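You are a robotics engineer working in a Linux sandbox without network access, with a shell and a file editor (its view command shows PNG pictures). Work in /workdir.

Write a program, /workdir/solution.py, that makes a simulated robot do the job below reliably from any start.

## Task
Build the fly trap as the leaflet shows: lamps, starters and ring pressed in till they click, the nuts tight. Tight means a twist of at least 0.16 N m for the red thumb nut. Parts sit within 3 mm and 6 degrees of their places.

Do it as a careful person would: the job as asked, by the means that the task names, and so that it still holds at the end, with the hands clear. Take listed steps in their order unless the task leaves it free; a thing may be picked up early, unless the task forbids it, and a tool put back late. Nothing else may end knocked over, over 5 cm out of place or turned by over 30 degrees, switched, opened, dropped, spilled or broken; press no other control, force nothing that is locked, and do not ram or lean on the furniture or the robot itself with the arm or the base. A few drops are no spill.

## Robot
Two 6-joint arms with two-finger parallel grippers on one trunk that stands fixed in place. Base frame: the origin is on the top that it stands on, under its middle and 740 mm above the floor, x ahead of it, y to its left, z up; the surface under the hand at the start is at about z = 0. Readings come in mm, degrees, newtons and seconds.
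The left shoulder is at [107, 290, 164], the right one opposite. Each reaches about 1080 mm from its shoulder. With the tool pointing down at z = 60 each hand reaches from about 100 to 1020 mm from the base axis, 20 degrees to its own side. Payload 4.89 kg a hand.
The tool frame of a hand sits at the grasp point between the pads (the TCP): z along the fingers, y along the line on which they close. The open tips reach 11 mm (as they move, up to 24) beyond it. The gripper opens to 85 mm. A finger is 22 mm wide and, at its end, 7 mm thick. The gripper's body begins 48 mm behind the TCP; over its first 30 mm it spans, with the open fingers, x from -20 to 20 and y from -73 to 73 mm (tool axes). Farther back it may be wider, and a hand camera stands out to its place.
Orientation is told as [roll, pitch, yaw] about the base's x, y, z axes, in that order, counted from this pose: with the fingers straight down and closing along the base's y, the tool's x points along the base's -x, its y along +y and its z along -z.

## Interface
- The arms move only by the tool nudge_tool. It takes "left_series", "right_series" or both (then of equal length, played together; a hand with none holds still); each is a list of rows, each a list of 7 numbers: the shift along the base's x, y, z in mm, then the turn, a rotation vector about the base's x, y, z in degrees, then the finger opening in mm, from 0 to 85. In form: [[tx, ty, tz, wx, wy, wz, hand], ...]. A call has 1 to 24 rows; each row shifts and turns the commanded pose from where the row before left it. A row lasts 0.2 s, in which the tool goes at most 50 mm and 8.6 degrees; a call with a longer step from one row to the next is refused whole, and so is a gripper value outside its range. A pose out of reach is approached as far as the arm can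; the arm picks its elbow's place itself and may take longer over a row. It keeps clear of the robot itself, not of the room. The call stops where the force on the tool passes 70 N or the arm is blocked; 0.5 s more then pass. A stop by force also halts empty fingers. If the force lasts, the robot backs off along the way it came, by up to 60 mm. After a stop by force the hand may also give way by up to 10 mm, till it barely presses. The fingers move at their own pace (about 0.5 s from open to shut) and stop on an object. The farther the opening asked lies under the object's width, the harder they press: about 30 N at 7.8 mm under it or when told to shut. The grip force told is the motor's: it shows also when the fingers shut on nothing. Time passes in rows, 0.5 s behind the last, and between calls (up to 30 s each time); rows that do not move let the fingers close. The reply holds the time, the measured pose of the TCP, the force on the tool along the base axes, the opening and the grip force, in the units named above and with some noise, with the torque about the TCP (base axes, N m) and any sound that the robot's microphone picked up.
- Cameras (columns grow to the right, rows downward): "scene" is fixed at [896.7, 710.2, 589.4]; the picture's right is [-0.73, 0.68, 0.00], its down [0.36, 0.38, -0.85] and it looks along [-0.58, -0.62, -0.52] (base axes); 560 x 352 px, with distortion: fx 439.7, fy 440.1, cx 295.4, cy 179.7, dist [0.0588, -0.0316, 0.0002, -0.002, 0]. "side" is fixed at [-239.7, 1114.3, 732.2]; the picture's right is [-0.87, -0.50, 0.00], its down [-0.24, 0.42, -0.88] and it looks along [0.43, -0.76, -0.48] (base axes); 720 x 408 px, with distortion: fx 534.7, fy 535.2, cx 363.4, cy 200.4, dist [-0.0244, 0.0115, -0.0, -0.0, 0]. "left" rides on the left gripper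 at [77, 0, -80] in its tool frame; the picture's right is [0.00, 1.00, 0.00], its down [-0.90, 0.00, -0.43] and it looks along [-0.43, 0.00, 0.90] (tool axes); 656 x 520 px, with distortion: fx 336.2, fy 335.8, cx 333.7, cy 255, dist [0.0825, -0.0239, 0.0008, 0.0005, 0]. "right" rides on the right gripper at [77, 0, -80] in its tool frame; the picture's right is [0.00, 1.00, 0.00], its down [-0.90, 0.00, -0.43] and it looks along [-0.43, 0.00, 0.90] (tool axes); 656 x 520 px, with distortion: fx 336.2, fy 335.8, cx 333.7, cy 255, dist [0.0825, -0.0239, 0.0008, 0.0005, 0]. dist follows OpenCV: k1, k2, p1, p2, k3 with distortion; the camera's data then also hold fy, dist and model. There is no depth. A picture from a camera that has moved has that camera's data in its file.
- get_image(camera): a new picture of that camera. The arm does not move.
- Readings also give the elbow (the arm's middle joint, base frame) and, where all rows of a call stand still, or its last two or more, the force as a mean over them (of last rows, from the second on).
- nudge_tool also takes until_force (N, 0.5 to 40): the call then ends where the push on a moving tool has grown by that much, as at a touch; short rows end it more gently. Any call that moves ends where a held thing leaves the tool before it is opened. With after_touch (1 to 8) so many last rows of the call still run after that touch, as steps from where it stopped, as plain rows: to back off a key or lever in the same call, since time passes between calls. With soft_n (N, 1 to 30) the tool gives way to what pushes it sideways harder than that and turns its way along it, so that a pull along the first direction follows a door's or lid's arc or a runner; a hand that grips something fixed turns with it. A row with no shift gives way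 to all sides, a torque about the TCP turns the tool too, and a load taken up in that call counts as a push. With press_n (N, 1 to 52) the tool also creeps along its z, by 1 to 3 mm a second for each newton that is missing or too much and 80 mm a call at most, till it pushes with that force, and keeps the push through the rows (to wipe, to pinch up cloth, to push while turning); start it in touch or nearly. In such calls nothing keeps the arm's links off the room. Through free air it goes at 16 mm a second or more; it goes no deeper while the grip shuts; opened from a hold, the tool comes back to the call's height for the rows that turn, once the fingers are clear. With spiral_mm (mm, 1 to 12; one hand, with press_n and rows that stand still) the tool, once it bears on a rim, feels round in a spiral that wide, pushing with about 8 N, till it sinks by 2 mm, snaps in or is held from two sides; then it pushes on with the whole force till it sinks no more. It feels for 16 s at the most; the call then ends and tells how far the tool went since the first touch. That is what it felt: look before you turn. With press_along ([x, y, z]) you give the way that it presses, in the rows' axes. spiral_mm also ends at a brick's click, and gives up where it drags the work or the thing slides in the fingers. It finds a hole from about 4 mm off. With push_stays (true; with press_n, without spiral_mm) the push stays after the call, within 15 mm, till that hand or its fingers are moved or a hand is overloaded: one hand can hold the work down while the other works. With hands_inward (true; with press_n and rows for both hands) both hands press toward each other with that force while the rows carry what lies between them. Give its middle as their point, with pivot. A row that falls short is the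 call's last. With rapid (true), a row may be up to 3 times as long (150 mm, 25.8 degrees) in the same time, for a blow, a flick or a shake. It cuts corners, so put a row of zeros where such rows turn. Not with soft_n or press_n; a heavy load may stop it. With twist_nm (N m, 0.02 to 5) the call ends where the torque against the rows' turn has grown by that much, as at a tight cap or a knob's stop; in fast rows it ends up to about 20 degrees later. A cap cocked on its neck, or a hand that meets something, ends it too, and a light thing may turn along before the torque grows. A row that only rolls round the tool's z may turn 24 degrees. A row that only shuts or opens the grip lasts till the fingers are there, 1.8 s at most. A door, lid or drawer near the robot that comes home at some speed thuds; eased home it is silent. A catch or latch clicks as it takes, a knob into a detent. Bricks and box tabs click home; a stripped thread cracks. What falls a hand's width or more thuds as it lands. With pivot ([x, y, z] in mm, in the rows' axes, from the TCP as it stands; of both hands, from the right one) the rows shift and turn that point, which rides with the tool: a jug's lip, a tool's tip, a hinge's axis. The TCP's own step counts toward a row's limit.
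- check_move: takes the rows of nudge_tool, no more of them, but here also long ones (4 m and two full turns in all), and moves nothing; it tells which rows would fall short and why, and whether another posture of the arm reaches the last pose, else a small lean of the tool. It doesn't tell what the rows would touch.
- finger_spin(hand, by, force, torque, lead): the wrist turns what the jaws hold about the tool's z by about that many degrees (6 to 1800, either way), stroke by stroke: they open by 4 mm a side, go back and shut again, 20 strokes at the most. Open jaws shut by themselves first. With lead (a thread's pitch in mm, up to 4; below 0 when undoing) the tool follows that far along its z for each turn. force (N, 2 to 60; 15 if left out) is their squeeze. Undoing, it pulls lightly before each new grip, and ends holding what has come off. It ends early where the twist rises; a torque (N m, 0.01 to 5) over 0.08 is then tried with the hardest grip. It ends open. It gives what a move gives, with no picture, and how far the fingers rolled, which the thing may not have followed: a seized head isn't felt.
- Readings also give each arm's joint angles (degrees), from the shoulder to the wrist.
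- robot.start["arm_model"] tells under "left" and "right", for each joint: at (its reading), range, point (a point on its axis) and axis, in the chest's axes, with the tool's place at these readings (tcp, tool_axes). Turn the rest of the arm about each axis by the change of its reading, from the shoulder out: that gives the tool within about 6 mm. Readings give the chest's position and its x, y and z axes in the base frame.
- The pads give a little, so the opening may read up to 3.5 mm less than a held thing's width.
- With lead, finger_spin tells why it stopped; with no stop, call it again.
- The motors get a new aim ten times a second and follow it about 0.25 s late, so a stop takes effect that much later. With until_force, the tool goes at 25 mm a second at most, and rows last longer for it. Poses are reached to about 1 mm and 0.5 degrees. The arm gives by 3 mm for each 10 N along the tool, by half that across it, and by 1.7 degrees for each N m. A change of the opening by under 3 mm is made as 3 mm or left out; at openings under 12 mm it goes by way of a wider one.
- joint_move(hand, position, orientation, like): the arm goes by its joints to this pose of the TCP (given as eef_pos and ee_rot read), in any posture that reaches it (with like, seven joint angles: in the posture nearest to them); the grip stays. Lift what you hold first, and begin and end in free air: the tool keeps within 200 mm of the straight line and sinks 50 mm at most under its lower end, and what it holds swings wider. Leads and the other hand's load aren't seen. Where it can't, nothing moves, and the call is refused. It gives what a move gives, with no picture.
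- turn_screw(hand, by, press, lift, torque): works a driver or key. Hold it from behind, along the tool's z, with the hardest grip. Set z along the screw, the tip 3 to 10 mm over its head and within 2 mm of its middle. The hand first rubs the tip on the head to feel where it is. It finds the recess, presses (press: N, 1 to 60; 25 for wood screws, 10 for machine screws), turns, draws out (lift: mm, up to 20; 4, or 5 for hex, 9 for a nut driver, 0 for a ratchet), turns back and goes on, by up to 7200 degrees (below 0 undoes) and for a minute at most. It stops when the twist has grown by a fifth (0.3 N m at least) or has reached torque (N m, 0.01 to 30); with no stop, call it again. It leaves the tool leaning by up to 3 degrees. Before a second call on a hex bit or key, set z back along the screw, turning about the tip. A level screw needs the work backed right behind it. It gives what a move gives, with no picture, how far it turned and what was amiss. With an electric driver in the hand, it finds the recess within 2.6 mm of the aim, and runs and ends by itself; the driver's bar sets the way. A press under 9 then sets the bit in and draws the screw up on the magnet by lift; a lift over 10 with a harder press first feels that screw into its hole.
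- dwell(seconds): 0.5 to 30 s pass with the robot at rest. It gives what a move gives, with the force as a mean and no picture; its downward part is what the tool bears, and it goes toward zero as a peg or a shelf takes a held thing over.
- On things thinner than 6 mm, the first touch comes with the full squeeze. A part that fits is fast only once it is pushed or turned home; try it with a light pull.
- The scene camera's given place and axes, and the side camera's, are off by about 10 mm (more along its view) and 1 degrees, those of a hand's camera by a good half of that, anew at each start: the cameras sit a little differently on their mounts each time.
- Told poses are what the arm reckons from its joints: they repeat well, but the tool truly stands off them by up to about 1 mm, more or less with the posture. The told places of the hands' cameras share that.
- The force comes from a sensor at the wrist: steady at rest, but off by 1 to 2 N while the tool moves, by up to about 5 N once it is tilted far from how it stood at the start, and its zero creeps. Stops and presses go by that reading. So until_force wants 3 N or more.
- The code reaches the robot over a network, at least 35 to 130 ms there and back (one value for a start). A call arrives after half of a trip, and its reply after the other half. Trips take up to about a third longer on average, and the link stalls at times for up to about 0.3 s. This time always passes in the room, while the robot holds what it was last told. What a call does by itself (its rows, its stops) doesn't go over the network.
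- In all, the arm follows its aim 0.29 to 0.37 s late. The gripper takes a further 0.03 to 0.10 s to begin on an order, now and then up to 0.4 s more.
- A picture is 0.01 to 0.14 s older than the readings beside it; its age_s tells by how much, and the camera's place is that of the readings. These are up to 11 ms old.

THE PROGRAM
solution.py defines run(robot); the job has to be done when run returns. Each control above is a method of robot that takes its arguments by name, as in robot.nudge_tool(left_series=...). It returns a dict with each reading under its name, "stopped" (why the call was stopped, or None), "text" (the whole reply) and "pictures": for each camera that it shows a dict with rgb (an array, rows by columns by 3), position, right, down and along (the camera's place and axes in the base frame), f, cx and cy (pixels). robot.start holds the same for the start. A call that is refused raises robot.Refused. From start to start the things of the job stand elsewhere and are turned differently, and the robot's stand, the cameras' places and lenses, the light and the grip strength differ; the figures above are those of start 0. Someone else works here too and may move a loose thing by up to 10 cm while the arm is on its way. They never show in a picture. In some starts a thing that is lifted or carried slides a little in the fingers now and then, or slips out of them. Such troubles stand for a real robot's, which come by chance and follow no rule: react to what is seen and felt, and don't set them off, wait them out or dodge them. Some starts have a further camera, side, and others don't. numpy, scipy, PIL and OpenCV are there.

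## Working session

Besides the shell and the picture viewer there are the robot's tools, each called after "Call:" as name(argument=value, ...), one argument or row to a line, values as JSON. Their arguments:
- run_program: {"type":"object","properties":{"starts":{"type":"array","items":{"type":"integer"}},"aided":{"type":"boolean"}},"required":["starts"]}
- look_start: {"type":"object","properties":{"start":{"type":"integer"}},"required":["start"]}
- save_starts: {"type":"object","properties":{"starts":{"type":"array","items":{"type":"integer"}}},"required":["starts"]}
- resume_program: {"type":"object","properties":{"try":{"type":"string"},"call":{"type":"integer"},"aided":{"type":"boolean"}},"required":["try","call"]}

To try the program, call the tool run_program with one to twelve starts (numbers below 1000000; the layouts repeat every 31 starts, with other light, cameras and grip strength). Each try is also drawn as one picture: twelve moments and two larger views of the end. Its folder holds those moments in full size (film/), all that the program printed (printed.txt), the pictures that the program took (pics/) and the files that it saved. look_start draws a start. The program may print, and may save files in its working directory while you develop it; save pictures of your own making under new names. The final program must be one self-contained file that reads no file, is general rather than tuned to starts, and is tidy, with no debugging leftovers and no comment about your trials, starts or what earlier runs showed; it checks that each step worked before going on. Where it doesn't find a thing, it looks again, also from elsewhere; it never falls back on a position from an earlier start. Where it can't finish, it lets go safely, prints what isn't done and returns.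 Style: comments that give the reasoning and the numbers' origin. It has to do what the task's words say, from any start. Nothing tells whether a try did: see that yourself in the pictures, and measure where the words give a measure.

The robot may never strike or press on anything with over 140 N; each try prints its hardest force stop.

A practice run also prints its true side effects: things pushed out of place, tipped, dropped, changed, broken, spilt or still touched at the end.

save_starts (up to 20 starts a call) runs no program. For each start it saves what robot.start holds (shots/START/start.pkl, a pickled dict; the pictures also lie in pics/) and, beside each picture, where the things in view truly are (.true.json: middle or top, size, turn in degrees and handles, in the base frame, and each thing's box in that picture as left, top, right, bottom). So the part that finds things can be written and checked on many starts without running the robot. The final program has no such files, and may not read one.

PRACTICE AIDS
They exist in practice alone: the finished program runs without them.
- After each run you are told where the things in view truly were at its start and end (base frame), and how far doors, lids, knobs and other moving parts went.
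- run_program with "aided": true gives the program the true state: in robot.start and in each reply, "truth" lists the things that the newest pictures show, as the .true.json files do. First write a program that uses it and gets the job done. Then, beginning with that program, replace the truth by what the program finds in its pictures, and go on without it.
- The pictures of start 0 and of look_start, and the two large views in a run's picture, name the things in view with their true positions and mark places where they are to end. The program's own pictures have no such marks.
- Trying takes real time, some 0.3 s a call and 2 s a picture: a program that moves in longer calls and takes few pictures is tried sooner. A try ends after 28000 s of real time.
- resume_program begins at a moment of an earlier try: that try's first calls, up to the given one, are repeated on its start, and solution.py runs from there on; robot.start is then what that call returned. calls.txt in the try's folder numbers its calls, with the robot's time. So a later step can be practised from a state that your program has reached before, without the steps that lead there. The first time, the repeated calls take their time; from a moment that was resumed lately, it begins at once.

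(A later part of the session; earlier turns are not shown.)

```bash
cd /workdir; ls -la . src dev runs; cat src/a_geometry.py
```

```text
.:
total 44
drwxr-xr-x  9 agent agent 4096 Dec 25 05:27 .
drwxr-xr-x 22 root  root  4096 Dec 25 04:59 ..
drwxr-xr-x  2 agent agent 4096 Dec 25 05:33 dev
drwxr-xr-x  2 agent agent 4096 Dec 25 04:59 pics
drwxr-xr-x 10 agent agent 4096 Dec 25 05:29 runs
drwxr-xr-x 18 agent agent 4096 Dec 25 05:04 shots
-rw-r--r--  1 agent agent 2393 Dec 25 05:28 solution.py
drwxr-xr-x  2 agent agent 4096 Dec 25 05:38 src
drwxr-xr-x  3 agent agent 4096 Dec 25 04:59 start0
drwxr-xr-x  2 agent agent 4096 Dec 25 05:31 tmp

dev:
total 56
drwxr-xr-x 2 agent agent 4096 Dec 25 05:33 .
drwxr-xr-x 9 agent agent 4096 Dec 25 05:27 ..
-rw-r--r-- 1 agent agent 2273 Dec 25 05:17 ba0.py
-rw-r--r-- 1 agent agent 2530 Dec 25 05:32 dv.py
-rw-r--r-- 1 agent agent 1114 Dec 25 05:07 geo.py
-rw-r--r-- 1 agent agent 1691 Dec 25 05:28 lib0.py
-rw-r--r-- 1 agent agent 3194 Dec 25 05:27 m1.py
-rw-r--r-- 1 agent agent  861 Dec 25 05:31 m2.py
-rw-r--r-- 1 agent agent  974 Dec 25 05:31 m3.py
-rw-r--r-- 1 agent agent 2035 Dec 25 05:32 m4.py
-rw-r--r-- 1 agent agent 5146 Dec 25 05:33 m5.py
-rw-r--r-- 1 agent agent  423 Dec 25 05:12 mont.py
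-rw-r--r-- 1 agent agent 1009 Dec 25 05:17 ortho.py

runs:
total 40
drwxr-xr-x 10 agent agent 4096 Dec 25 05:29 .
drwxr-xr-x  9 agent agent 4096 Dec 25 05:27 ..
drwxr-xr-x  4 agent agent 4096 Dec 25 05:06 002_start0
drwxr-xr-x  4 agent agent 4096 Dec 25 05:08 003_start0
drwxr-xr-x  4 agent agent 4096 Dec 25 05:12 004_start0
drwxr-xr-x  4 agent agent 4096 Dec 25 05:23 005_start0
drwxr-xr-x  4 agent agent 4096 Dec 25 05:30 006_start0
drwxr-xr-x  4 agent agent 4096 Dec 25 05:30 006_start31
drwxr-xr-x  4 agent agent 4096 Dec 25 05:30 006_start62
drwxr-xr-x  4 agent agent 4096 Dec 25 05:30 006_start93

src:
total 48
drwxr-xr-x 2 agent agent  4096 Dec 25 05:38 .
drwxr-xr-x 9 agent agent  4096 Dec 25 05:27 ..
-rw-r--r-- 1 agent agent  4955 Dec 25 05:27 a_geometry.py
-rw-r--r-- 1 agent agent 14501 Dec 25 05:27 b_edges.py
-rw-r--r-- 1 agent agent  5474 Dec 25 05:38 c_shapes.py
-rw-r--r-- 1 agent agent  6500 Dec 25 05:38 d_body.py
import itertools
import math

import cv2
import numpy as np
from scipy.spatial.transform import Rotation

# ----------------------------------------------------------------------------
# Poses (4 x 4 matrices, mm and degrees) and boxes
# ----------------------------------------------------------------------------
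X, Y, Z = np.eye(3)
inv = np.linalg.inv
norm = np.linalg.norm


def frame(position=(0, 0, 0), axes=None):
    pose = np.eye(4)
    pose[:3, 3] = position
    if axes is not None:
        pose[:3, :3] = axes
    return pose


def shift(x=0.0, y=0.0, z=0.0):
    return frame((x, y, z))


def turn(x=0.0, y=0.0, z=0.0):
    """Pose turned by this rotation vector."""
    return frame(axes=cv2.Rodrigues(np.radians([x, y, z], dtype=float))[0])


def displaced(values):
    """Pose from three shifts and a rotation vector."""
    return shift(*values[:3]) @ turn(*values[3:6])


def apply(pose, points):
    return np.asarray(points, float) @ pose[:3, :3].T + pose[:3, 3]


def unit(vectors):
    return vectors / np.maximum(norm(vectors, axis=-1, keepdims=True), 1e-9)


def rotation_between(start, end):
    """Rotation vector, in the outer frame, that turns one pose into another."""
    return Rotation.from_matrix(end[:3, :3] @ start[:3, :3].T).as_rotvec(degrees=True)


def heading(vector):
    return math.degrees(math.atan2(vector[1], vector[0]))


def angle_between(a, b):
    return math.degrees(math.acos(np.clip(unit(a) @ unit(b), -1, 1)))


def wrap(angle, period=360.0):
    return (angle + period / 2) % period - period / 2


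CORNERS = np.array(list(itertools.product((-1, 1), repeat=3)), float)


class Boxes:
    """Oriented boxes, for both collision and line-of-sight tests."""

    def __init__(self, middles=(), halves=(), axes=None):
        self.middles = np.reshape(middles, (-1, 3)).astype(float)
        self.halves = np.reshape(halves, (-1, 3)).astype(float)
        self.axes = np.tile(np.eye(3), (len(self), 1, 1)) if axes is None else axes

    @staticmethod
    def spanning(*spans):
        """From (x0, x1, y0, y1, z0, z1) rows."""
        spans = np.reshape(spans, (-1, 3, 2)).astype(float)
        return Boxes(spans.mean(2), abs(spans[..., 1] - spans[..., 0]) / 2)

    def __len__(self):
        return len(self.middles)

    def __add__(self, other):
        return Boxes(np.vstack([self.middles, other.middles]), np.vstack([self.halves, other.halves]),
                     np.vstack([self.axes, other.axes]))

    def __getitem__(self, which):
        return Boxes(self.middles[which], self.halves[which], self.axes[which].reshape(-1, 3, 3))

    def at(self, pose):
        return Boxes(apply(pose, self.middles), self.halves, pose[:3, :3] @ self.axes)

    def grown(self, margin):
        return Boxes(self.middles, np.maximum(self.halves + margin, 0.05), self.axes)

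    def corners(self):
        local = CORNERS[None] * self.halves[:, None]
        return (local @ self.axes.transpose(0, 2, 1) + self.middles[:, None]).reshape(-1, 3)

    def local(self, points):
        return (points[None] - self.middles[:, None]) @ self.axes

    def hide(self, eye, points, beyond=1.0):
        """[box, point]: the box cuts the line of sight (slab test), up to `beyond` times its length."""
        start = self.local(eye[None])
        way = self.local(points) - start
        way = np.where(abs(way) < 1e-9, 1e-9, way)
        one, two = (-self.halves[:, None] - start) / way, (self.halves[:, None] - start) / way
        enter, leave = np.minimum(one, two).max(2), np.maximum(one, two).min(2)
        return (enter < leave) & (enter < beyond) & (leave > 0)

    def gap_to_balls(self, balls):
        """Least distance to balls given as (x, y, z, radius) rows."""
        if not len(self) or not len(balls):
            return math.inf
        outside = abs(self.local(balls[:, :3])) - self.halves[:, None]
        return (norm(np.maximum(outside, 0), axis=2) + np.minimum(outside.max(2), 0) - balls[:, 3]).min()

    def gap(self, other, care=40.0):
        """Least gap to other boxes along the 15 separating axes; at most `care`."""
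        if not len(self) or not len(other):
            return care
        i, j = np.nonzero(norm(np.maximum(abs(other.local(self.middles)) - other.halves[:, None], 0), axis=2).T
                          < norm(self.halves, axis=1)[:, None] + care)
        if not len(i):
            return care
        a, b = self.axes[i].transpose(0, 2, 1), other.axes[j].transpose(0, 2, 1)
        crossed = np.cross(a[:, :, None], b[:, None]).reshape(-1, 9, 3)
        crossed = np.where(norm(crossed, axis=2, keepdims=True) > 1e-3, unit(crossed), a[:, :1])
        tried = np.concatenate([a, b, crossed], axis=1)
        apart = abs(tried @ (self.middles[i] - other.middles[j])[..., None])
        apart -= abs(tried @ self.axes[i]) @ self.halves[i][..., None]
        apart -= abs(tried @ other.axes[j]) @ other.halves[j][..., None]
        return min(care, apart.max(1).min())
```

```bash
cd /workdir; cat src/b_edges.py
```

```text
# ----------------------------------------------------------------------------
# Shapes and their edges in a picture
# ----------------------------------------------------------------------------
# A tint weighs R, G, B (the table reads 1, 1, 1) so that the inside of an edge scores higher than the
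# outside. A fourth entry of 1 accepts an edge of either sense, where the background can be anything.
DARK = (-0.33, -0.34, -0.33, 0)
BRIGHT = (0.33, 0.34, 0.33, 0)
GREY = (0.33, 0.34, 0.33, 1)
GREEN = (-1.0, 1.3, -0.3, 0)
RED = (0.7, -0.7, 0.0, 0)
ORANGE = (0.7, -0.2, -0.5, 0)
YELLOW = (-0.3, 0.8, -0.5, 0)
BLUE = (-0.8, -0.2, 1.0, 0)


def along_polygon(corners, step):
    """Points about `step` apart on a closed polygon, with the way that it runs there."""
    ways = np.roll(corners, -1, 0) - corners
    lengths = norm(ways, axis=1)
    ends = np.cumsum(lengths)
    count = max(8, int(ends[-1] / step))
    at = (np.arange(count) + 0.5) * ends[-1] / count
    side = np.searchsorted(ends, at)
    tangents = unit(ways[side])
    return corners[side] + tangents * (at - ends[side] + lengths[side])[:, None], tangents


class Hull:
    """The outline of a convex piece. `own` lists the shape's boxes that the piece itself fills."""

    def __init__(self, points, tint, own=()):
        self.points, self.tint, self.own = np.asarray(points, float), tint, own

    def edges(self, eye, step):
        middle = self.points.mean(0)
        ahead = unit(middle - eye)
        right = unit(np.cross(ahead, np.eye(3)[abs(ahead).argmin()]))
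        seen = (self.points - eye) @ np.array([right, np.cross(ahead, right), ahead]).T
        if seen[:, 2].min() < 5:
            return np.zeros((3, 0, 3))
        rim = cv2.convexHull((seen[:, :2] / seen[:, 2:] * 1000).astype(np.float32), returnPoints=False).ravel()
        points, tangents = along_polygon(self.points[rim], step)
        # Stretches that run almost along the line of sight shrink to a dot in the picture.
        normals = np.cross(tangents, unit(points - eye))
        keep = norm(normals, axis=1) > 0.35
        normals = unit(normals) * np.sign(((points - middle) * normals).sum(1))[:, None]
        return points[keep], tangents[keep], normals[keep]


class Tube:
    """Both outlines of a round bar or ring, given points on its middle line."""

    def __init__(self, line, radius, tint, own=()):
        self.line, self.radius, self.tint, self.own = np.asarray(line, float), radius, tint, own

    def edges(self, eye, step):
        tangents = unit(np.gradient(self.line, axis=0))
        normals = np.cross(tangents, unit(self.line - eye))
        keep = norm(normals, axis=1) > 0.2
        keep[np.arange(len(keep)) % max(1, round(step / norm(self.line[1] - self.line[0]))) > 0] = False
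        line, tangents, normals = self.line[keep], tangents[keep], unit(normals[keep])
        normals = np.vstack([normals, -normals])
        return np.vstack([line, line]) + normals * self.radius, np.vstack([tangents, tangents]), normals


class Mark:
    """A closed, flat outline on a face: a hole's rim or a print. It runs anticlockwise as seen from outside."""

    def __init__(self, corners, tint, own=()):
        self.corners, self.tint, self.own = np.asarray(corners, float), tint, own
        self.facing = unit(np.cross(self.corners, np.roll(self.corners, -1, 0)).sum(0))

    def edges(self, eye, step):
        points, tangents = along_polygon(self.corners, step)
        keep = unit(eye - points) @ self.facing > 0.2
        return points[keep], tangents[keep], np.cross(tangents, self.facing)[keep]


def circle(radius, z, x=0.0, y=0.0, count=24):
    angles = np.arange(count) * 2 * math.pi / count
    return np.c_[x + radius * np.cos(angles), y + radius * np.sin(angles), np.full(count, z)]


def rectangle(half_x, half_y, z, x=0.0, y=0.0, radius=0.0):
    arcs = circle(radius, z, count=12)[[[0, 1, 2, 3], [3, 4, 5, 6], [6, 7, 8, 9], [9, 10, 11, 0]]]
    signs = np.array([[1, 1, 0], [-1, 1, 0], [-1, -1, 0], [1, -1, 0]])
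    points = arcs + (signs * [half_x - radius, half_y - radius, 0] + [x, y, 0])[:, None]
    return points.reshape(-1, 3) if radius else points[:, 0]


def block(half_x, half_y, z0, z1, radius=0.0, x=0.0, y=0.0):
    """Corner points of a box whose edges are rounded by `radius`."""
    levels = [(z0, 1.0), (z0 + 0.3 * radius, 0.3), (z0 + radius, 0.0),
              (z1 - radius, 0.0), (z1 - 0.3 * radius, 0.3), (z1, 1.0)] if radius else [(z0, 0), (z1, 0)]
    return np.vstack([rectangle(half_x - k * radius, half_y - k * radius, z, x, y, radius * (1 - k))
                      for z, k in levels])


def lathe(*profile, x=0.0, y=0.0):
    """Points of a round body from (radius, z) pairs."""
    return np.vstack([circle(radius, z, x, y) for radius, z in profile])


def upright(z0, z1, x=0.0, y=0.0):
    return np.linspace((x, y, z0), (x, y, z1), int(z1 - z0) + 1)


class Shape:
    """What a thing looks like (pieces) and the room that it takes (boxes)."""

    def __init__(self, pieces, boxes):
        self.pieces, self.boxes = pieces, boxes

    def edges(self, eye, step):
        """Points, tangents, outward normals and tints of the edges that the shape itself leaves in view."""
        found = []
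        for piece in self.pieces:
            points, tangents, normals = piece.edges(eye, step)
            others = self.boxes[[k for k in range(len(self.boxes)) if k not in piece.own]]
            # An outline that has more of the shape right behind it doesn't show the tint's contrast.
            behind = 1.0 if isinstance(piece, Mark) else 9.0
            keep = ~others.hide(eye, points + 0.7 * normals, behind).any(0)
            found.append(np.c_[points, tangents, normals, np.tile(piece.tint, (len(points), 1))][keep])
        found = np.vstack(found)
        return found[:, :3], found[:, 3:6], found[:, 6:9], found[:, 9:]


class Shot:
    """A hand camera's picture, with colours scaled so that the grey table reads about 1, 1, 1."""

    def __init__(self, picture, eye, tool, opening):
        self.eye, self.tool, self.opening = eye, tool, opening
        self.lens = np.array([[picture["f"], 0, picture["cx"]],
                              [0, picture.get("fy", picture["f"]), picture["cy"]], [0, 0, 1.0]])
        self.distortion = np.array(picture.get("dist", np.zeros(5)), float)
        rgb = picture["rgb"].astype(np.float32)
        some = rgb[::4, ::4].reshape(-1, 3)
        greyish = some[(some.min(1) > 0.62 * some.max(1)) & (some.min(1) > 40)]
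        white = np.median(greyish, 0) if len(greyish) > 200 else np.full(3, 90.0)
        self.rgb = cv2.GaussianBlur(rgb / white.astype(np.float32), (0, 0), 0.6)
        self.height, self.width = rgb.shape[:2]

    def pixels(self, seen):
        """Pixels of points given in the camera's frame (OpenCV's lens model)."""
        depth = np.maximum(seen[..., 2], 1e-3)
        # Beyond a slope of 1.5 a point is far outside the picture, where the polynomial folds back.
        x, y = np.clip(seen[..., 0] / depth, -1.5, 1.5), np.clip(seen[..., 1] / depth, -1.5, 1.5)
        k1, k2, p1, p2, k3 = self.distortion
        r2 = np.minimum(x * x + y * y, 2.0)
        radial = 1 + r2 * (k1 + r2 * (k2 + r2 * k3))
        u = x * radial + 2 * p1 * x * y + p2 * (r2 + 2 * x * x)
        v = y * radial + p1 * (r2 + 2 * y * y) + 2 * p2 * x * y
        return np.stack([u * self.lens[0, 0] + self.lens[0, 2], v * self.lens[1, 1] + self.lens[1, 2]], -1)

    def project(self, points):
        return self.pixels(apply(inv(self.eye), points))

    def rays(self, pixels):
        flat = cv2.undistortPoints(np.reshape(pixels, (-1, 1, 2)).astype(float), self.lens, self.distortion)
        return np.c_[flat.reshape(-1, 2), np.ones(len(flat))] @ self.eye[:3, :3].T

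    def on_level(self, pixels, z):
        rays = self.rays(pixels)
        return self.eye[:3, 3] + rays * (z - self.eye[2, 3]) / np.minimum(rays[:, 2:], -1e-3)

    def inside(self, pixels, border):
        return ((pixels > border) & (pixels < np.array([self.width, self.height]) - 1 - border)).all(-1)

    def colours(self, pixels):
        pixels = pixels.astype(np.float32)
        return cv2.remap(self.rgb, pixels[..., 0], pixels[..., 1], cv2.INTER_CUBIC, borderMode=cv2.BORDER_REPLICATE)


class Trace:
    """A shape's edge points in one shot, each with the edge strength found along its normal."""
    STEP = 0.5    # px between samples along a normal

    def __init__(self, shot, shape, place, blinds, values, reach):
        self.shot, self.place = shot, place
        seen_from = place(values)
        eye = inv(seen_from)[:3, 3]
        spacing = 3.0 * max(norm(shape.boxes.middles.mean(0) - eye), 80.0) / shot.lens[0, 0]
        points, tangents, normals, tints = shape.edges(eye, spacing)
        seen = apply(seen_from, points)
        pixels = shot.pixels(seen)
        keep = shot.inside(pixels, 4) & (seen[:, 2] > 20) & ~blinds.hide(np.zeros(3), seen).any(0)
        self.points, self.start, tints = points[keep], pixels[keep], tints[keep]
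        along = unit(self.pixels(values, tangents[keep] * 0.1) - self.start)
        outward = self.pixels(values, normals[keep] * 0.1) - self.start
        self.normals = unit(outward - along * (outward * along).sum(1, keepdims=True))
        self.offsets = np.arange(-reach, reach + 0.01, self.STEP)
        self.strength = np.zeros((len(self.points), len(self.offsets)))
        if len(self.points):
            wider = np.arange(-reach - 1, reach + 1.01, self.STEP)
            spots = self.start[:, None] + self.normals[:, None] * wider[:, None]
            colours = sum(shot.colours(spots + k * along[:, None]) for k in (-1, 0, 1)) / 3
            level = (colours * tints[:, None, :3]).sum(2)
            fall = level[:, :-4] + level[:, 1:-3] - level[:, 3:-1] - level[:, 4:]
            self.strength = np.where(tints[:, 3:] > 0, abs(fall), fall) / 2

    def pixels(self, values, offsets=0.0):
        return self.shot.pixels(apply(self.place(values), self.points + offsets))

    def moved(self, values):
        """How far each point has moved along its normal since the trace was taken."""
        return ((self.pixels(values) - self.start) * self.normals).sum(1)

    def edges(self, spread):
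        """Offset of the likeliest edge for each point, to a fraction of a pixel, and a weight of 0 to 1."""
        s = self.strength
        peaks = np.zeros(s.shape, bool)
        peaks[:, 1:-1] = (s[:, 1:-1] >= s[:, :-2]) & (s[:, 1:-1] > s[:, 2:])
        merit = np.where(peaks, clearness(s) * np.exp(-0.5 * (self.offsets / spread) ** 2), 0)
        best, rows = np.clip(merit.argmax(1), 1, s.shape[1] - 2), np.arange(len(s))
        before, top, after = s[rows, best - 1], s[rows, best], s[rows, best + 1]
        fraction = np.clip(0.5 * (before - after) / np.minimum(before - 2 * top + after, -1e-6), -0.5, 0.5)
        return self.offsets[best] + fraction * self.STEP, np.where(merit.max(1) > 0, clearness(top), 0)


def clearness(strength):
    """0 for grain (under 0.03 of the table's brightness), rising toward 1 for a plain edge."""
    above = np.maximum(strength - 0.03, 0)
    return above / (above + 0.08)


class Fit:
    """Moves shapes until their edges lie on those in the pictures.

    A job is (shot, shape, place, blinds): place(values) is the shape's pose in the camera's frame, and blinds
    are the boxes, in that frame, that may hide it. `sigma` says how far each value may stray from 0.
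    `sweep` maps a few values to (range, step) for a first exhaustive search, which steps over false edges.
    """
    EDGE_NOISE = 1.0    # px; neighbouring points share their errors, so this is well above one point's scatter

    def __init__(self, jobs, sigma, sweep=None, start=None):
        self.jobs, self.sigma = jobs, np.array(sigma, float)
        self.values = np.zeros(len(sigma)) if start is None else np.array(start, float)
        self.count, self.share, self.shares, self.doubt = 0, 0.0, [0.0] * len(jobs), self.sigma
        if sweep:
            self.search(sweep)
        for reach in (4.0, 3.0, 2.0, 2.0):
            self.refine(reach)

    def trace(self, reach):
        return [Trace(*job, self.values, reach) for job in self.jobs]

    def slopes(self, traces):
        here = np.concatenate([t.moved(self.values) for t in traces])
        nudged = [np.concatenate([t.moved(self.values + step) for t in traces])
                  for step in 0.01 * np.eye(len(self.values))]
        return here, (np.array(nudged) - here).T / 0.01

    def search(self, sweep):
        slopes = self.slopes(self.trace(1.0))[1][:, list(sweep)]
        if not len(slopes):
            return
        widest = norm(slopes * [span for span, _ in sweep.values()], axis=1)
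        reach = float(min(40, math.ceil(np.percentile(widest, 90)) + 2))
        merit = clearness(np.vstack([t.strength for t in self.trace(reach)])).astype(np.float32)
        merit = cv2.GaussianBlur(merit, (7, 1), 1.2)
        grid = np.array(list(itertools.product(*[np.linspace(-span, span, 2 * round(span / step) + 1)
                                                 for span, step in sweep.values()])))
        some = np.arange(0, len(merit), 1 + len(merit) // 300)
        columns = np.rint((grid @ slopes[some].T + reach) / Trace.STEP).astype(int)
        scores = merit[some, np.clip(columns, 0, merit.shape[1] - 1)].mean(1)
        scores -= 0.01 * ((grid / [span for span, _ in sweep.values()]) ** 2).sum(1)
        self.values[list(sweep)] += grid[scores.argmax()]

    def refine(self, reach):
        traces = self.trace(reach)
        found = [t.edges(reach / 1.5) for t in traces]
        targets, weights = (np.concatenate(column) for column in zip(*found))
        self.count = len(targets)
        if self.count < 5:
            return
        for _ in range(3):
            here, slopes = self.slopes(traces)
            trust = weights / (1 + ((targets - here) / (reach / 4)) ** 2) ** 2 / self.EDGE_NOISE ** 2
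            stiffness = slopes.T @ (slopes * trust[:, None]) + np.diag(self.sigma ** -2.0)
            self.values += np.linalg.solve(stiffness, slopes.T @ (trust * (targets - here))
                                           - self.values / self.sigma ** 2)
        matched = [(abs(at - t.moved(self.values)) < 1.0) & (weight > 0.25) for t, (at, weight) in zip(traces, found)]
        self.shares = [m.mean() if len(m) else 0.0 for m in matched]
        self.share = np.concatenate(matched).mean()
        self.doubt = np.sqrt(np.diag(inv(stiffness)))
```

```bash
cd /workdir; cat src/c_shapes.py src/d_body.py; cat dev/dv.py dev/lib0.py
```

```text
# ----------------------------------------------------------------------------
# The kit. All sizes were measured on it with the calibrated hand cameras.
# Each part's frame has z up as it stands in the trap, and the origin under its middle.
# The base's x points from the tray's opening to the card, its y along the long side.
# ----------------------------------------------------------------------------
DECK = 45.0
ROD_TOP = 170.0
RODS = [(x, y) for x in (53.0, -53.0) for y in (93.0, -93.0)]
SOCKET_X, LAMP_Y, STARTER_Y, SLOT_X = -8.0, 26.8, 66.0, 27.9
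WOOD = (0.6, 0.0, -0.6, 0)


def base_shape():
    marks = [rectangle(8.8, 3.0, DECK, -34.0, (k - 3.5) * 11.73, 2.9) for k in range(8)]    # vents
    marks += [rectangle(7.05, 8.95, DECK, SOCKET_X, y) for y in (LAMP_Y, -LAMP_Y)]
    marks += [circle(11.5, DECK, SOCKET_X, y) for y in (STARTER_Y, -STARTER_Y)]
    marks += [rectangle(10.4, 10.4, DECK, x, y) for x, y in RODS]
    marks += [rectangle(1.5, 65.7, DECK, SLOT_X)]
    pieces = [Mark(mark, DARK, [0]) for mark in marks] + [Hull(block(70, 110, 27, DECK, 2), BRIGHT, [0])]
    pieces += [Hull(lathe((3, ROD_TOP - 14), (3, ROD_TOP), x=x, y=y), GREY, range(5)) for x, y in RODS]
    rods = [(x - 3, x + 3, y - 3, y + 3, DECK, ROD_TOP) for x, y in RODS]
    return Shape(pieces, Boxes.spanning((-70, 70, -110, 110, 0, DECK), *rods))


def tray_shape():
    box = np.vstack([rectangle(40.1, 45.1, z, radius=4) for z in (0.3, 19.7)])
    return Shape([Hull(box, ORANGE, [0]), Hull(block(13, 7, 0.5, 19.5, 1.5, x=-53), ORANGE, [1])],
                 Boxes.spanning((-40, 40, -45, 45, 0, 20), (-66, -40, -7, 7, 0, 20)))


def lamp_shape():
    tubes = [Hull(lathe((6, 27.3), (6, 96), (4.2, 100.5), (2.1, 102), y=y), BLUE, [2]) for y in (7.4, -7.4)]
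    return Shape([Hull(block(6.7, 8.6, 0, 9.5, 0.7), GREY, [0]), Hull(block(9.2, 18, 9.5, 27.3, 2.5), GREY, [1])]
                 + tubes, Boxes.spanning((-6.5, 6.5, -8.5, 8.5, 0, 9.5), (-9.5, 9.5, -18, 18, 9.5, 27.3),
                                         (-6, 6, -13.4, 13.4, 27.3, 102)))


def starter_shape():
    return Shape([Hull(lathe((9, 0), (10.55, 1.5), (10.55, 34.5), (9, 36)), GREEN, [0])],
                 Boxes.spanning((-10.5, 10.5, -10.5, 10.5, 0, 36)))


def ring_shape():
    angles = np.radians(np.arange(-50, 231, 4))
    line = np.c_[np.zeros(len(angles)), 13.9 * np.cos(angles), 33 + 13.9 * np.sin(angles)]
    return Shape([Hull(lathe((3.7, 0), (5, 2.5), (5, 13.8)), DARK, [0]),
                  Hull(lathe((8.8, 13.8), (8.8, 18.2)), DARK, [1]), Tube(line, 3.3, DARK, [2])],
                 Boxes.spanning((-5, 5, -5, 5, 0, 13.8), (-8, 8, -8, 8, 13.8, 18.2), (-3.3, 3.3, -16, 16, 19.5, 50)))


def nut_shape():
    bore = (-1.0, 0.0, 0.0, 0)
    return Shape([Hull(lathe((11.6, 0.4), (11.6, 14.3)), RED, [0]), Mark(circle(3.1, 14.5), bore, [0]),
                  Mark(circle(3.1, 0)[::-1], bore, [0])], Boxes.spanning((-11, 11, -11, 11, 0, 15)))


def post_shape():
    side = np.array([[10, -9.5, 0], [10, -2.65, 0], [6, -2.65, 0], [6, 2.65, 0], [10, 2.65, 0], [10, 9.5, 0]])
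    section = np.vstack([apply(turn(z=90 * k), side) for k in range(4)])
    ends = [Mark(section + 112 * Z, GREY, [0]), Mark(circle(3.4, 112), DARK, [0]),
            Mark(section[::-1], GREY, [0]), Mark(circle(3.4, 0)[::-1], DARK, [0])]
    return Shape(ends + [Hull(block(9.9, 9.9, 0, 112), GREY, [0])], Boxes.spanning((-10, 10, -10, 10, 0, 112)))


def panel_shape(thickness, width, height, tint):
    return Shape([Hull(block(thickness / 2, width / 2, 0, height), tint, [0])],
                 Boxes.spanning((-thickness / 2, thickness / 2, -width / 2, width / 2, 0, height)))


def roof_shape():
    pieces = [Hull(block(71.8, 111.8, 0, 4), GREY, [0]), Mark(circle(5.4, 23), DARK, [0, 1])]
    pieces += [Mark(circle(3.5, 4, x, y), DARK, [0]) for x, y in RODS]
    return Shape(pieces, Boxes.spanning((-72, 72, -112, 112, 0, 4), (-22, 22, -60, 60, 4, 23)))


def board_shape(half_x, half_y, height):
    return Shape([Hull(block(half_x, half_y, 0, height, 2), WOOD, [0])],
                 Boxes.spanning((-half_x, half_x, -half_y, half_y, 0, height)))


def easel_shape():
    """The leaflet, 425 x 297 mm, leans back by 30 degrees from its lower edge; its stand fills the room behind."""
    sheet = apply(turn(y=30), block(1, 212.5, 0, 297))
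    face = Boxes.spanning((0, 60, -213, 213, 30, 298), (0, 12, -213, 213, 0, 30)).at(turn(y=30))
    return Shape([Hull(sheet, BRIGHT, [0, 1, 2])], face + Boxes.spanning((65, 190, -213, 213, 0, 110)))


SHAPES = {
    "base": base_shape(), "tray": tray_shape(), "lamp": lamp_shape(), "starter": starter_shape(),
    "card": panel_shape(3, 130, 105, YELLOW), "post": post_shape(),
    "wide grille": panel_shape(4, 172, 106, DARK), "narrow grille": panel_shape(4, 92, 106, DARK),
    "roof": roof_shape(), "nut": nut_shape(), "ring": ring_shape(),
    "panel rack": board_shape(67, 117, 20), "post rack": board_shape(24, 124, 16), "block": board_shape(18, 18, 18),
    "easel": easel_shape(),
}


class Thing:
    """A part or a piece of furniture. `on_base` is its pose in the base's frame once it is built in."""

    def __init__(self, kind, pose):
        self.kind, self.shape, self.pose = kind, SHAPES[kind], pose
        self.on_base = None

    def boxes(self):
        return self.shape.boxes.at(self.pose)

    def middle(self):
        corners = self.shape.boxes.corners()
        return apply(self.pose, (corners.min(0) + corners.max(0)) / 2)
# ----------------------------------------------------------------------------
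# The robot's body. Link lengths and joint ranges come from robot.start["arm_model"],
# the gripper's outline from pictures of one hand taken by the other.
# ----------------------------------------------------------------------------
DOWN = np.diag([-1.0, 1.0, -1.0, 1.0])                      # the tool at roll, pitch, yaw 0
MOUNT = shift(77, 0, -80) @ turn(y=-25.5) @ turn(z=90)      # a hand camera's nominal pose in the tool frame
UPPER_ARM, FOREARM, SIDE_STEP, WRIST_LINK, WRIST_TO_TCP = 425.0, 392.0, 134.0, 100.0, 242.0
# A few degrees inside the true ranges; the fifth joint also stays 25 degrees from its singular ends.
JOINT_LOW = np.array([-165, -90, 10, -60, 25, -170.0])
JOINT_HIGH = np.array([165, 108, 160, 268, 155, 170.0])
TABLE = (-40.0, 750.0, -640.0, 640.0)
# The wall along the table's right edge, and the camera mast between the arms, which leans back by 13 degrees.
ROOM = (Boxes.spanning((-1500, 1500, -900, -640, -100, 1500), (-105, 48, -48, 48, 0, 125))
        + Boxes.spanning((-22, 22, -22, 22, 0, 760)).at(shift(-5, 0, 110) @ turn(y=-13)))


def tip_reach(opening):
    """How far the fingertips stand beyond the TCP: they swing on 57.5 mm links, from 11 mm open to 24 mm shut."""
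    return math.sqrt(57.5 ** 2 - (opening / 2 - 5.65) ** 2) - 33.1


def finger_boxes(opening):
    tip, inner = tip_reach(opening), opening / 2
    return Boxes.spanning(*[(-11, 11, s * inner, s * (inner + 13.5), tip - 38, tip) for s in (1, -1)])


def hand_boxes(opening):
    """The gripper behind its fingers: linkage, palm, body, and (last) the camera and the box opposite it."""
    tip, inner = tip_reach(opening), opening / 2
    linkage = [(-19, 19, s * inner, s * (inner + wide), tip - back, tip - front)
               for s in (1, -1) for wide, front, back in ((29, 38, 55), (42, 55, 72))]
    return Boxes.spanning(*linkage, (-20, 20, -73, 73, -100, -48), (-38, 38, -38, 38, -165, -95),
                          (-62, -20, -19, 19, -120, -74), (30, 106, -19, 19, -130, -74))


def pads_shape(opening):
    """The two finger pads as the hand's own camera sees them; their front corners are cut off by 3 mm."""
    tip, inner = tip_reach(opening), opening / 2
    side = [(11, tip - 37.5), (11, tip - 3.5), (10, tip - 1), (7.5, tip)]
    pads = [Hull([(a * x, s * y, z) for x, z in side for a in (1, -1) for y in (inner, inner + 7)], GREY, [k])
            for k, s in enumerate((1, -1))]
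    spans = [(-11, 11, s * inner, s * (inner + 7), tip - 38, tip) for s in (1, -1)]
    spans += [(-10, 10, s * (inner + 7), s * (inner + 14), tip - 38, tip - 3) for s in (1, -1)]
    return Shape(pads, Boxes.spanning(*spans) + hand_boxes(opening)[:4])


def balls_along(start, end, radius):
    count = 2 + int(norm(end - start) / (0.7 * radius))
    return np.c_[np.linspace(start, end, count), np.full(count, radius)]


class Posture:
    """An arm at given joint angles. `sign` is 1 for the left arm and -1 for its mirror image on the right."""

    def __init__(self, sign, joints):
        self.sign, self.joints = sign, np.array(joints, float)
        pan, shoulder, elbow, wrist, bend, roll = self.joints
        swing = turn(z=-sign * pan)
        ahead, inward = swing[:3, 0], -sign * swing[:3, 1]
        pitched = swing @ turn(y=shoulder + elbow - wrist)
        self.tool = pitched @ turn(x=sign * (bend - 90)) @ turn(z=sign * roll) @ DOWN

        def leaning(angle):
            return math.sin(math.radians(angle)) * ahead + math.cos(math.radians(angle)) * Z

        root = np.array([60.0, 420.0 * sign, 164.0])
        knee = root + UPPER_ARM * leaning(shoulder)
        end = knee + FOREARM * leaning(shoulder + elbow)
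        link, point = pitched[:3, 0], self.tool[:3, 2]
        centre = end + SIDE_STEP * inward + WRIST_LINK * link
        self.tool[:3, 3] = centre + WRIST_TO_TCP * point
        # Column, shoulder and upper arm; elbow and forearm; the three wrist housings.
        self.links = [(root - 150 * Z, root + 10 * Z, 66), (root, root + 145 * inward, 62),
                      (root + 138 * inward, knee + 138 * inward, 52),
                      (knee + 145 * inward, knee + 10 * inward, 60), (knee + 7 * inward, end + 7 * inward, 42),
                      (end - 10 * inward, end + SIDE_STEP * inward, 43),
                      (end + SIDE_STEP * inward - 20 * link, centre, 43), (centre - 20 * point, centre + 90 * point, 43)]

    @staticmethod
    def reaching(sign, tool):
        """The elbow-up posture with the tool at this pose, or None."""
        wrist = tool[:3, 3] - WRIST_TO_TCP * tool[:3, 2] - [60.0, 420.0 * sign, 164.0]
        radius = math.hypot(wrist[0], wrist[1])
        if radius < SIDE_STEP + 25:
            return None
        swing = heading(wrist) + sign * math.degrees(math.asin(SIDE_STEP / radius))
        rest = turn(z=-swing) @ tool @ DOWN
        pitch = math.atan2(rest[0, 2], rest[2, 2])
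        bend = -math.degrees(math.asin(np.clip(rest[1, 2], -1, 1)))
        roll = math.degrees(math.atan2(rest[1, 0], rest[1, 1]))
        out = math.sqrt(radius ** 2 - SIDE_STEP ** 2) - WRIST_LINK * math.cos(pitch)
        up = wrist[2] + WRIST_LINK * math.sin(pitch)
        cosine = (out ** 2 + up ** 2 - UPPER_ARM ** 2 - FOREARM ** 2) / (2 * UPPER_ARM * FOREARM)
        if abs(cosine) >= 1:
            return None
        elbow = math.acos(cosine)
        shoulder = math.atan2(out, up) - math.atan2(FOREARM * math.sin(elbow), UPPER_ARM + FOREARM * cosine)
        joints = np.array([wrap(-sign * swing), *np.degrees([shoulder, elbow, shoulder + elbow - pitch]),
                           90 + sign * bend, sign * roll])
        return Posture(sign, joints) if ((joints > JOINT_LOW) & (joints < JOINT_HIGH)).all() else None

    def balls(self, first=0, last=8):
        return np.vstack([balls_along(*link) for link in self.links[first:last]])

    def boxes(self):
        """The links as boxes, to tell what they hide from a camera."""
        starts, ends, radii = (np.array(column, float) for column in zip(*self.links))
        along = unit(ends - starts)
        across = unit(np.cross(along, [0.48, 0.6, 0.64]))
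        return Boxes((starts + ends) / 2, np.c_[radii, radii, norm(ends - starts, axis=1) / 2 + radii],
                     np.stack([across, np.cross(along, across), along], axis=2))


def ball_gap(one, two):
    return (norm(one[:, None, :3] - two[None, :, :3], axis=2) - one[:, None, 3] - two[None, :, 3]).min()
# loads the solution's modules into one namespace + debug helpers
import glob,pickle,json,os,sys
import numpy as np
np.set_printoptions(precision=2,suppress=True,linewidth=170)
for _f in sorted(glob.glob('/workdir/src/*.py')): exec(compile(open(_f).read(),_f,'exec'))
def _told(p):
    return frame(p['position'],Rotation.from_matrix(np.stack([p['right'],p['down'],p['along']],1)).as_matrix())
def _tool(r,h): return frame(r[h+'_eef_pos'],Rotation.from_euler('xyz',r[h+'_ee_rot'],degrees=True).as_matrix()@np.diag([-1.,1,-1]))
def loadshot(f,fix=np.zeros(6)):
    r=pickle.load(open(f,'rb')); h,p=list(r['pictures'].items())[0]
    M=shift(77,0,-80)@turn(y=-25.5)@turn(z=90); tool=frame(r[h+'_eef_pos'],_told(p)[:3,:3]@M[:3,:3].T)
    s=Shot(p,tool@M@displaced(fix),tool,r[h+'_opening']); s.told=tool@M; s.side=h; return s
def orth(s,pose,ur,vr,k=6,grid=10,gain=110):
    U,V=np.meshgrid(np.arange(ur[0],ur[1],1/k),np.arange(vr[0],vr[1],1/k))
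    im=np.clip(s.colours(s.project(apply(pose,np.stack([U,V,0*U],-1))))*gain,0,255).astype(np.uint8)[...,::-1].copy(); ov=im.copy()
    for a in np.arange(np.ceil(ur[0]/grid)*grid,ur[1],grid):
        x=int(round((a-ur[0])*k)); cv2.line(ov,(x,0),(x,im.shape[0]),(0,255,255),1)
        for m in (im,ov): cv2.putText(m,'%g'%a,(x+1,10),0,0.35,(0,255,0))
    for a in np.arange(np.ceil(vr[0]/grid)*grid,vr[1],grid):
        y=int(round((a-vr[0])*k)); cv2.line(ov,(0,y),(im.shape[1],y),(0,255,255),1)
        for m in (im,ov): cv2.putText(m,'%g'%a,(1,y-1),0,0.35,(0,255,0))
    return cv2.addWeighted(im,0.7,ov,0.3,0)
def overlay(fit,k=0,zoom=3,crop=True,pad=25):
    t=fit.trace(2.0)[k]; at,w=t.edges(1.3); s=t.shot
    im=np.clip(s.rgb*110,0,255).astype(np.uint8)[...,::-1]
    a=np.zeros(2,int); b=np.array([s.width,s.height])
    if crop and len(t.start): a=np.maximum(t.start.min(0)-pad,0).astype(int); b=np.minimum(t.start.max(0)+pad,b).astype(int)
    im=cv2.resize(im[a[1]:b[1],a[0]:b[0]],None,fx=zoom,fy=zoom,interpolation=cv2.INTER_CUBIC)
    for p,o,ww in zip(t.start,at,w):
        q=((p-a+0.5)*zoom-0.5)*8
        cv2.circle(im,(int(q[0]),int(q[1])),8,(0,255,0) if abs(o)<1 and ww>0.25 else (0,0,255),-1,cv2.LINE_AA,3)
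    return im
def sheet(ims,out,W=1600):
    x=y=h=0; P=[]
    for im in ims:
        if x+im.shape[1]>W and x: x=0;y+=h;h=0
        P.append((x,y)); x+=im.shape[1]+2; h=max(h,im.shape[0]+2)
    M=np.zeros((y+h,max(p[0]+i.shape[1] for p,i in zip(P,ims)),3),np.uint8)
    for (x,y),im in zip(P,ims): M[y:y+im.shape[0],x:x+im.shape[1]]=im
    cv2.imwrite(out,M)
import numpy as np, cv2, math, pickle
from scipy.spatial.transform import Rotation as Rot
R0 = np.diag([-1., 1., -1.])
def rpy(r, p, y): return Rot.from_euler('xyz', [r, p, y], degrees=True).as_matrix() @ R0
class Bot:
    def __init__(s, robot):
        s.r = robot; s.last = robot.start; s.open = {h: robot.start[h+'_opening'] for h in ('left','right')}
        for h in s.open: s.open[h]=min(85,s.open[h])
        s.n=0
    def pose(s, h):
        return np.array(s.last[h+'_eef_pos'], float), rpy(*s.last[h+'_ee_rot'])
    def rows(s, h, p, R, g=None, step=45, rs=8):
        p0, Ra = s.pose(h)
        d = np.array(p, float)-p0
        w = Rot.from_matrix(R@Ra.T).as_rotvec(degrees=True)
        n = max(1, math.ceil(np.linalg.norm(d)/step), math.ceil(np.linalg.norm(w)/rs))
        if g is not None: s.open[h]=g
        return [list(d/n)+list(w/n)+[s.open[h]] for _ in range(n)]
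    def nudge(s, h, rows, **kw):
        while rows:
            s.last = s.r.nudge_tool(**{h+'_series': [[float(v) for v in r] for r in rows[:24]]}, **kw); rows = rows[24:]
            if s.last['stopped']: print('STOP', s.last['stopped']); break
        return s.last
    def go(s, h, p, R, g=None, step=45, rs=8, **kw):
        return s.nudge(h, s.rows(h, p, R, g, step, rs), **kw)
    def look(s, h, name):
        r = s.r.get_image(camera=h); pic = r['pictures'][h]
        cv2.imwrite(f'{name}.png', pic['rgb'][..., ::-1])
        pickle.dump({**s.last,**r}, open(f'{name}.pkl','wb'))
        return pic
    def cam_at(s, h, target, dist, pitch, yaw):
        R = rpy(0, pitch, yaw)
        al = R@np.array([-0.43,0,0.903]); c = np.array(target)-al*dist
        return c - R@np.array([77,0,-80.]), R
```

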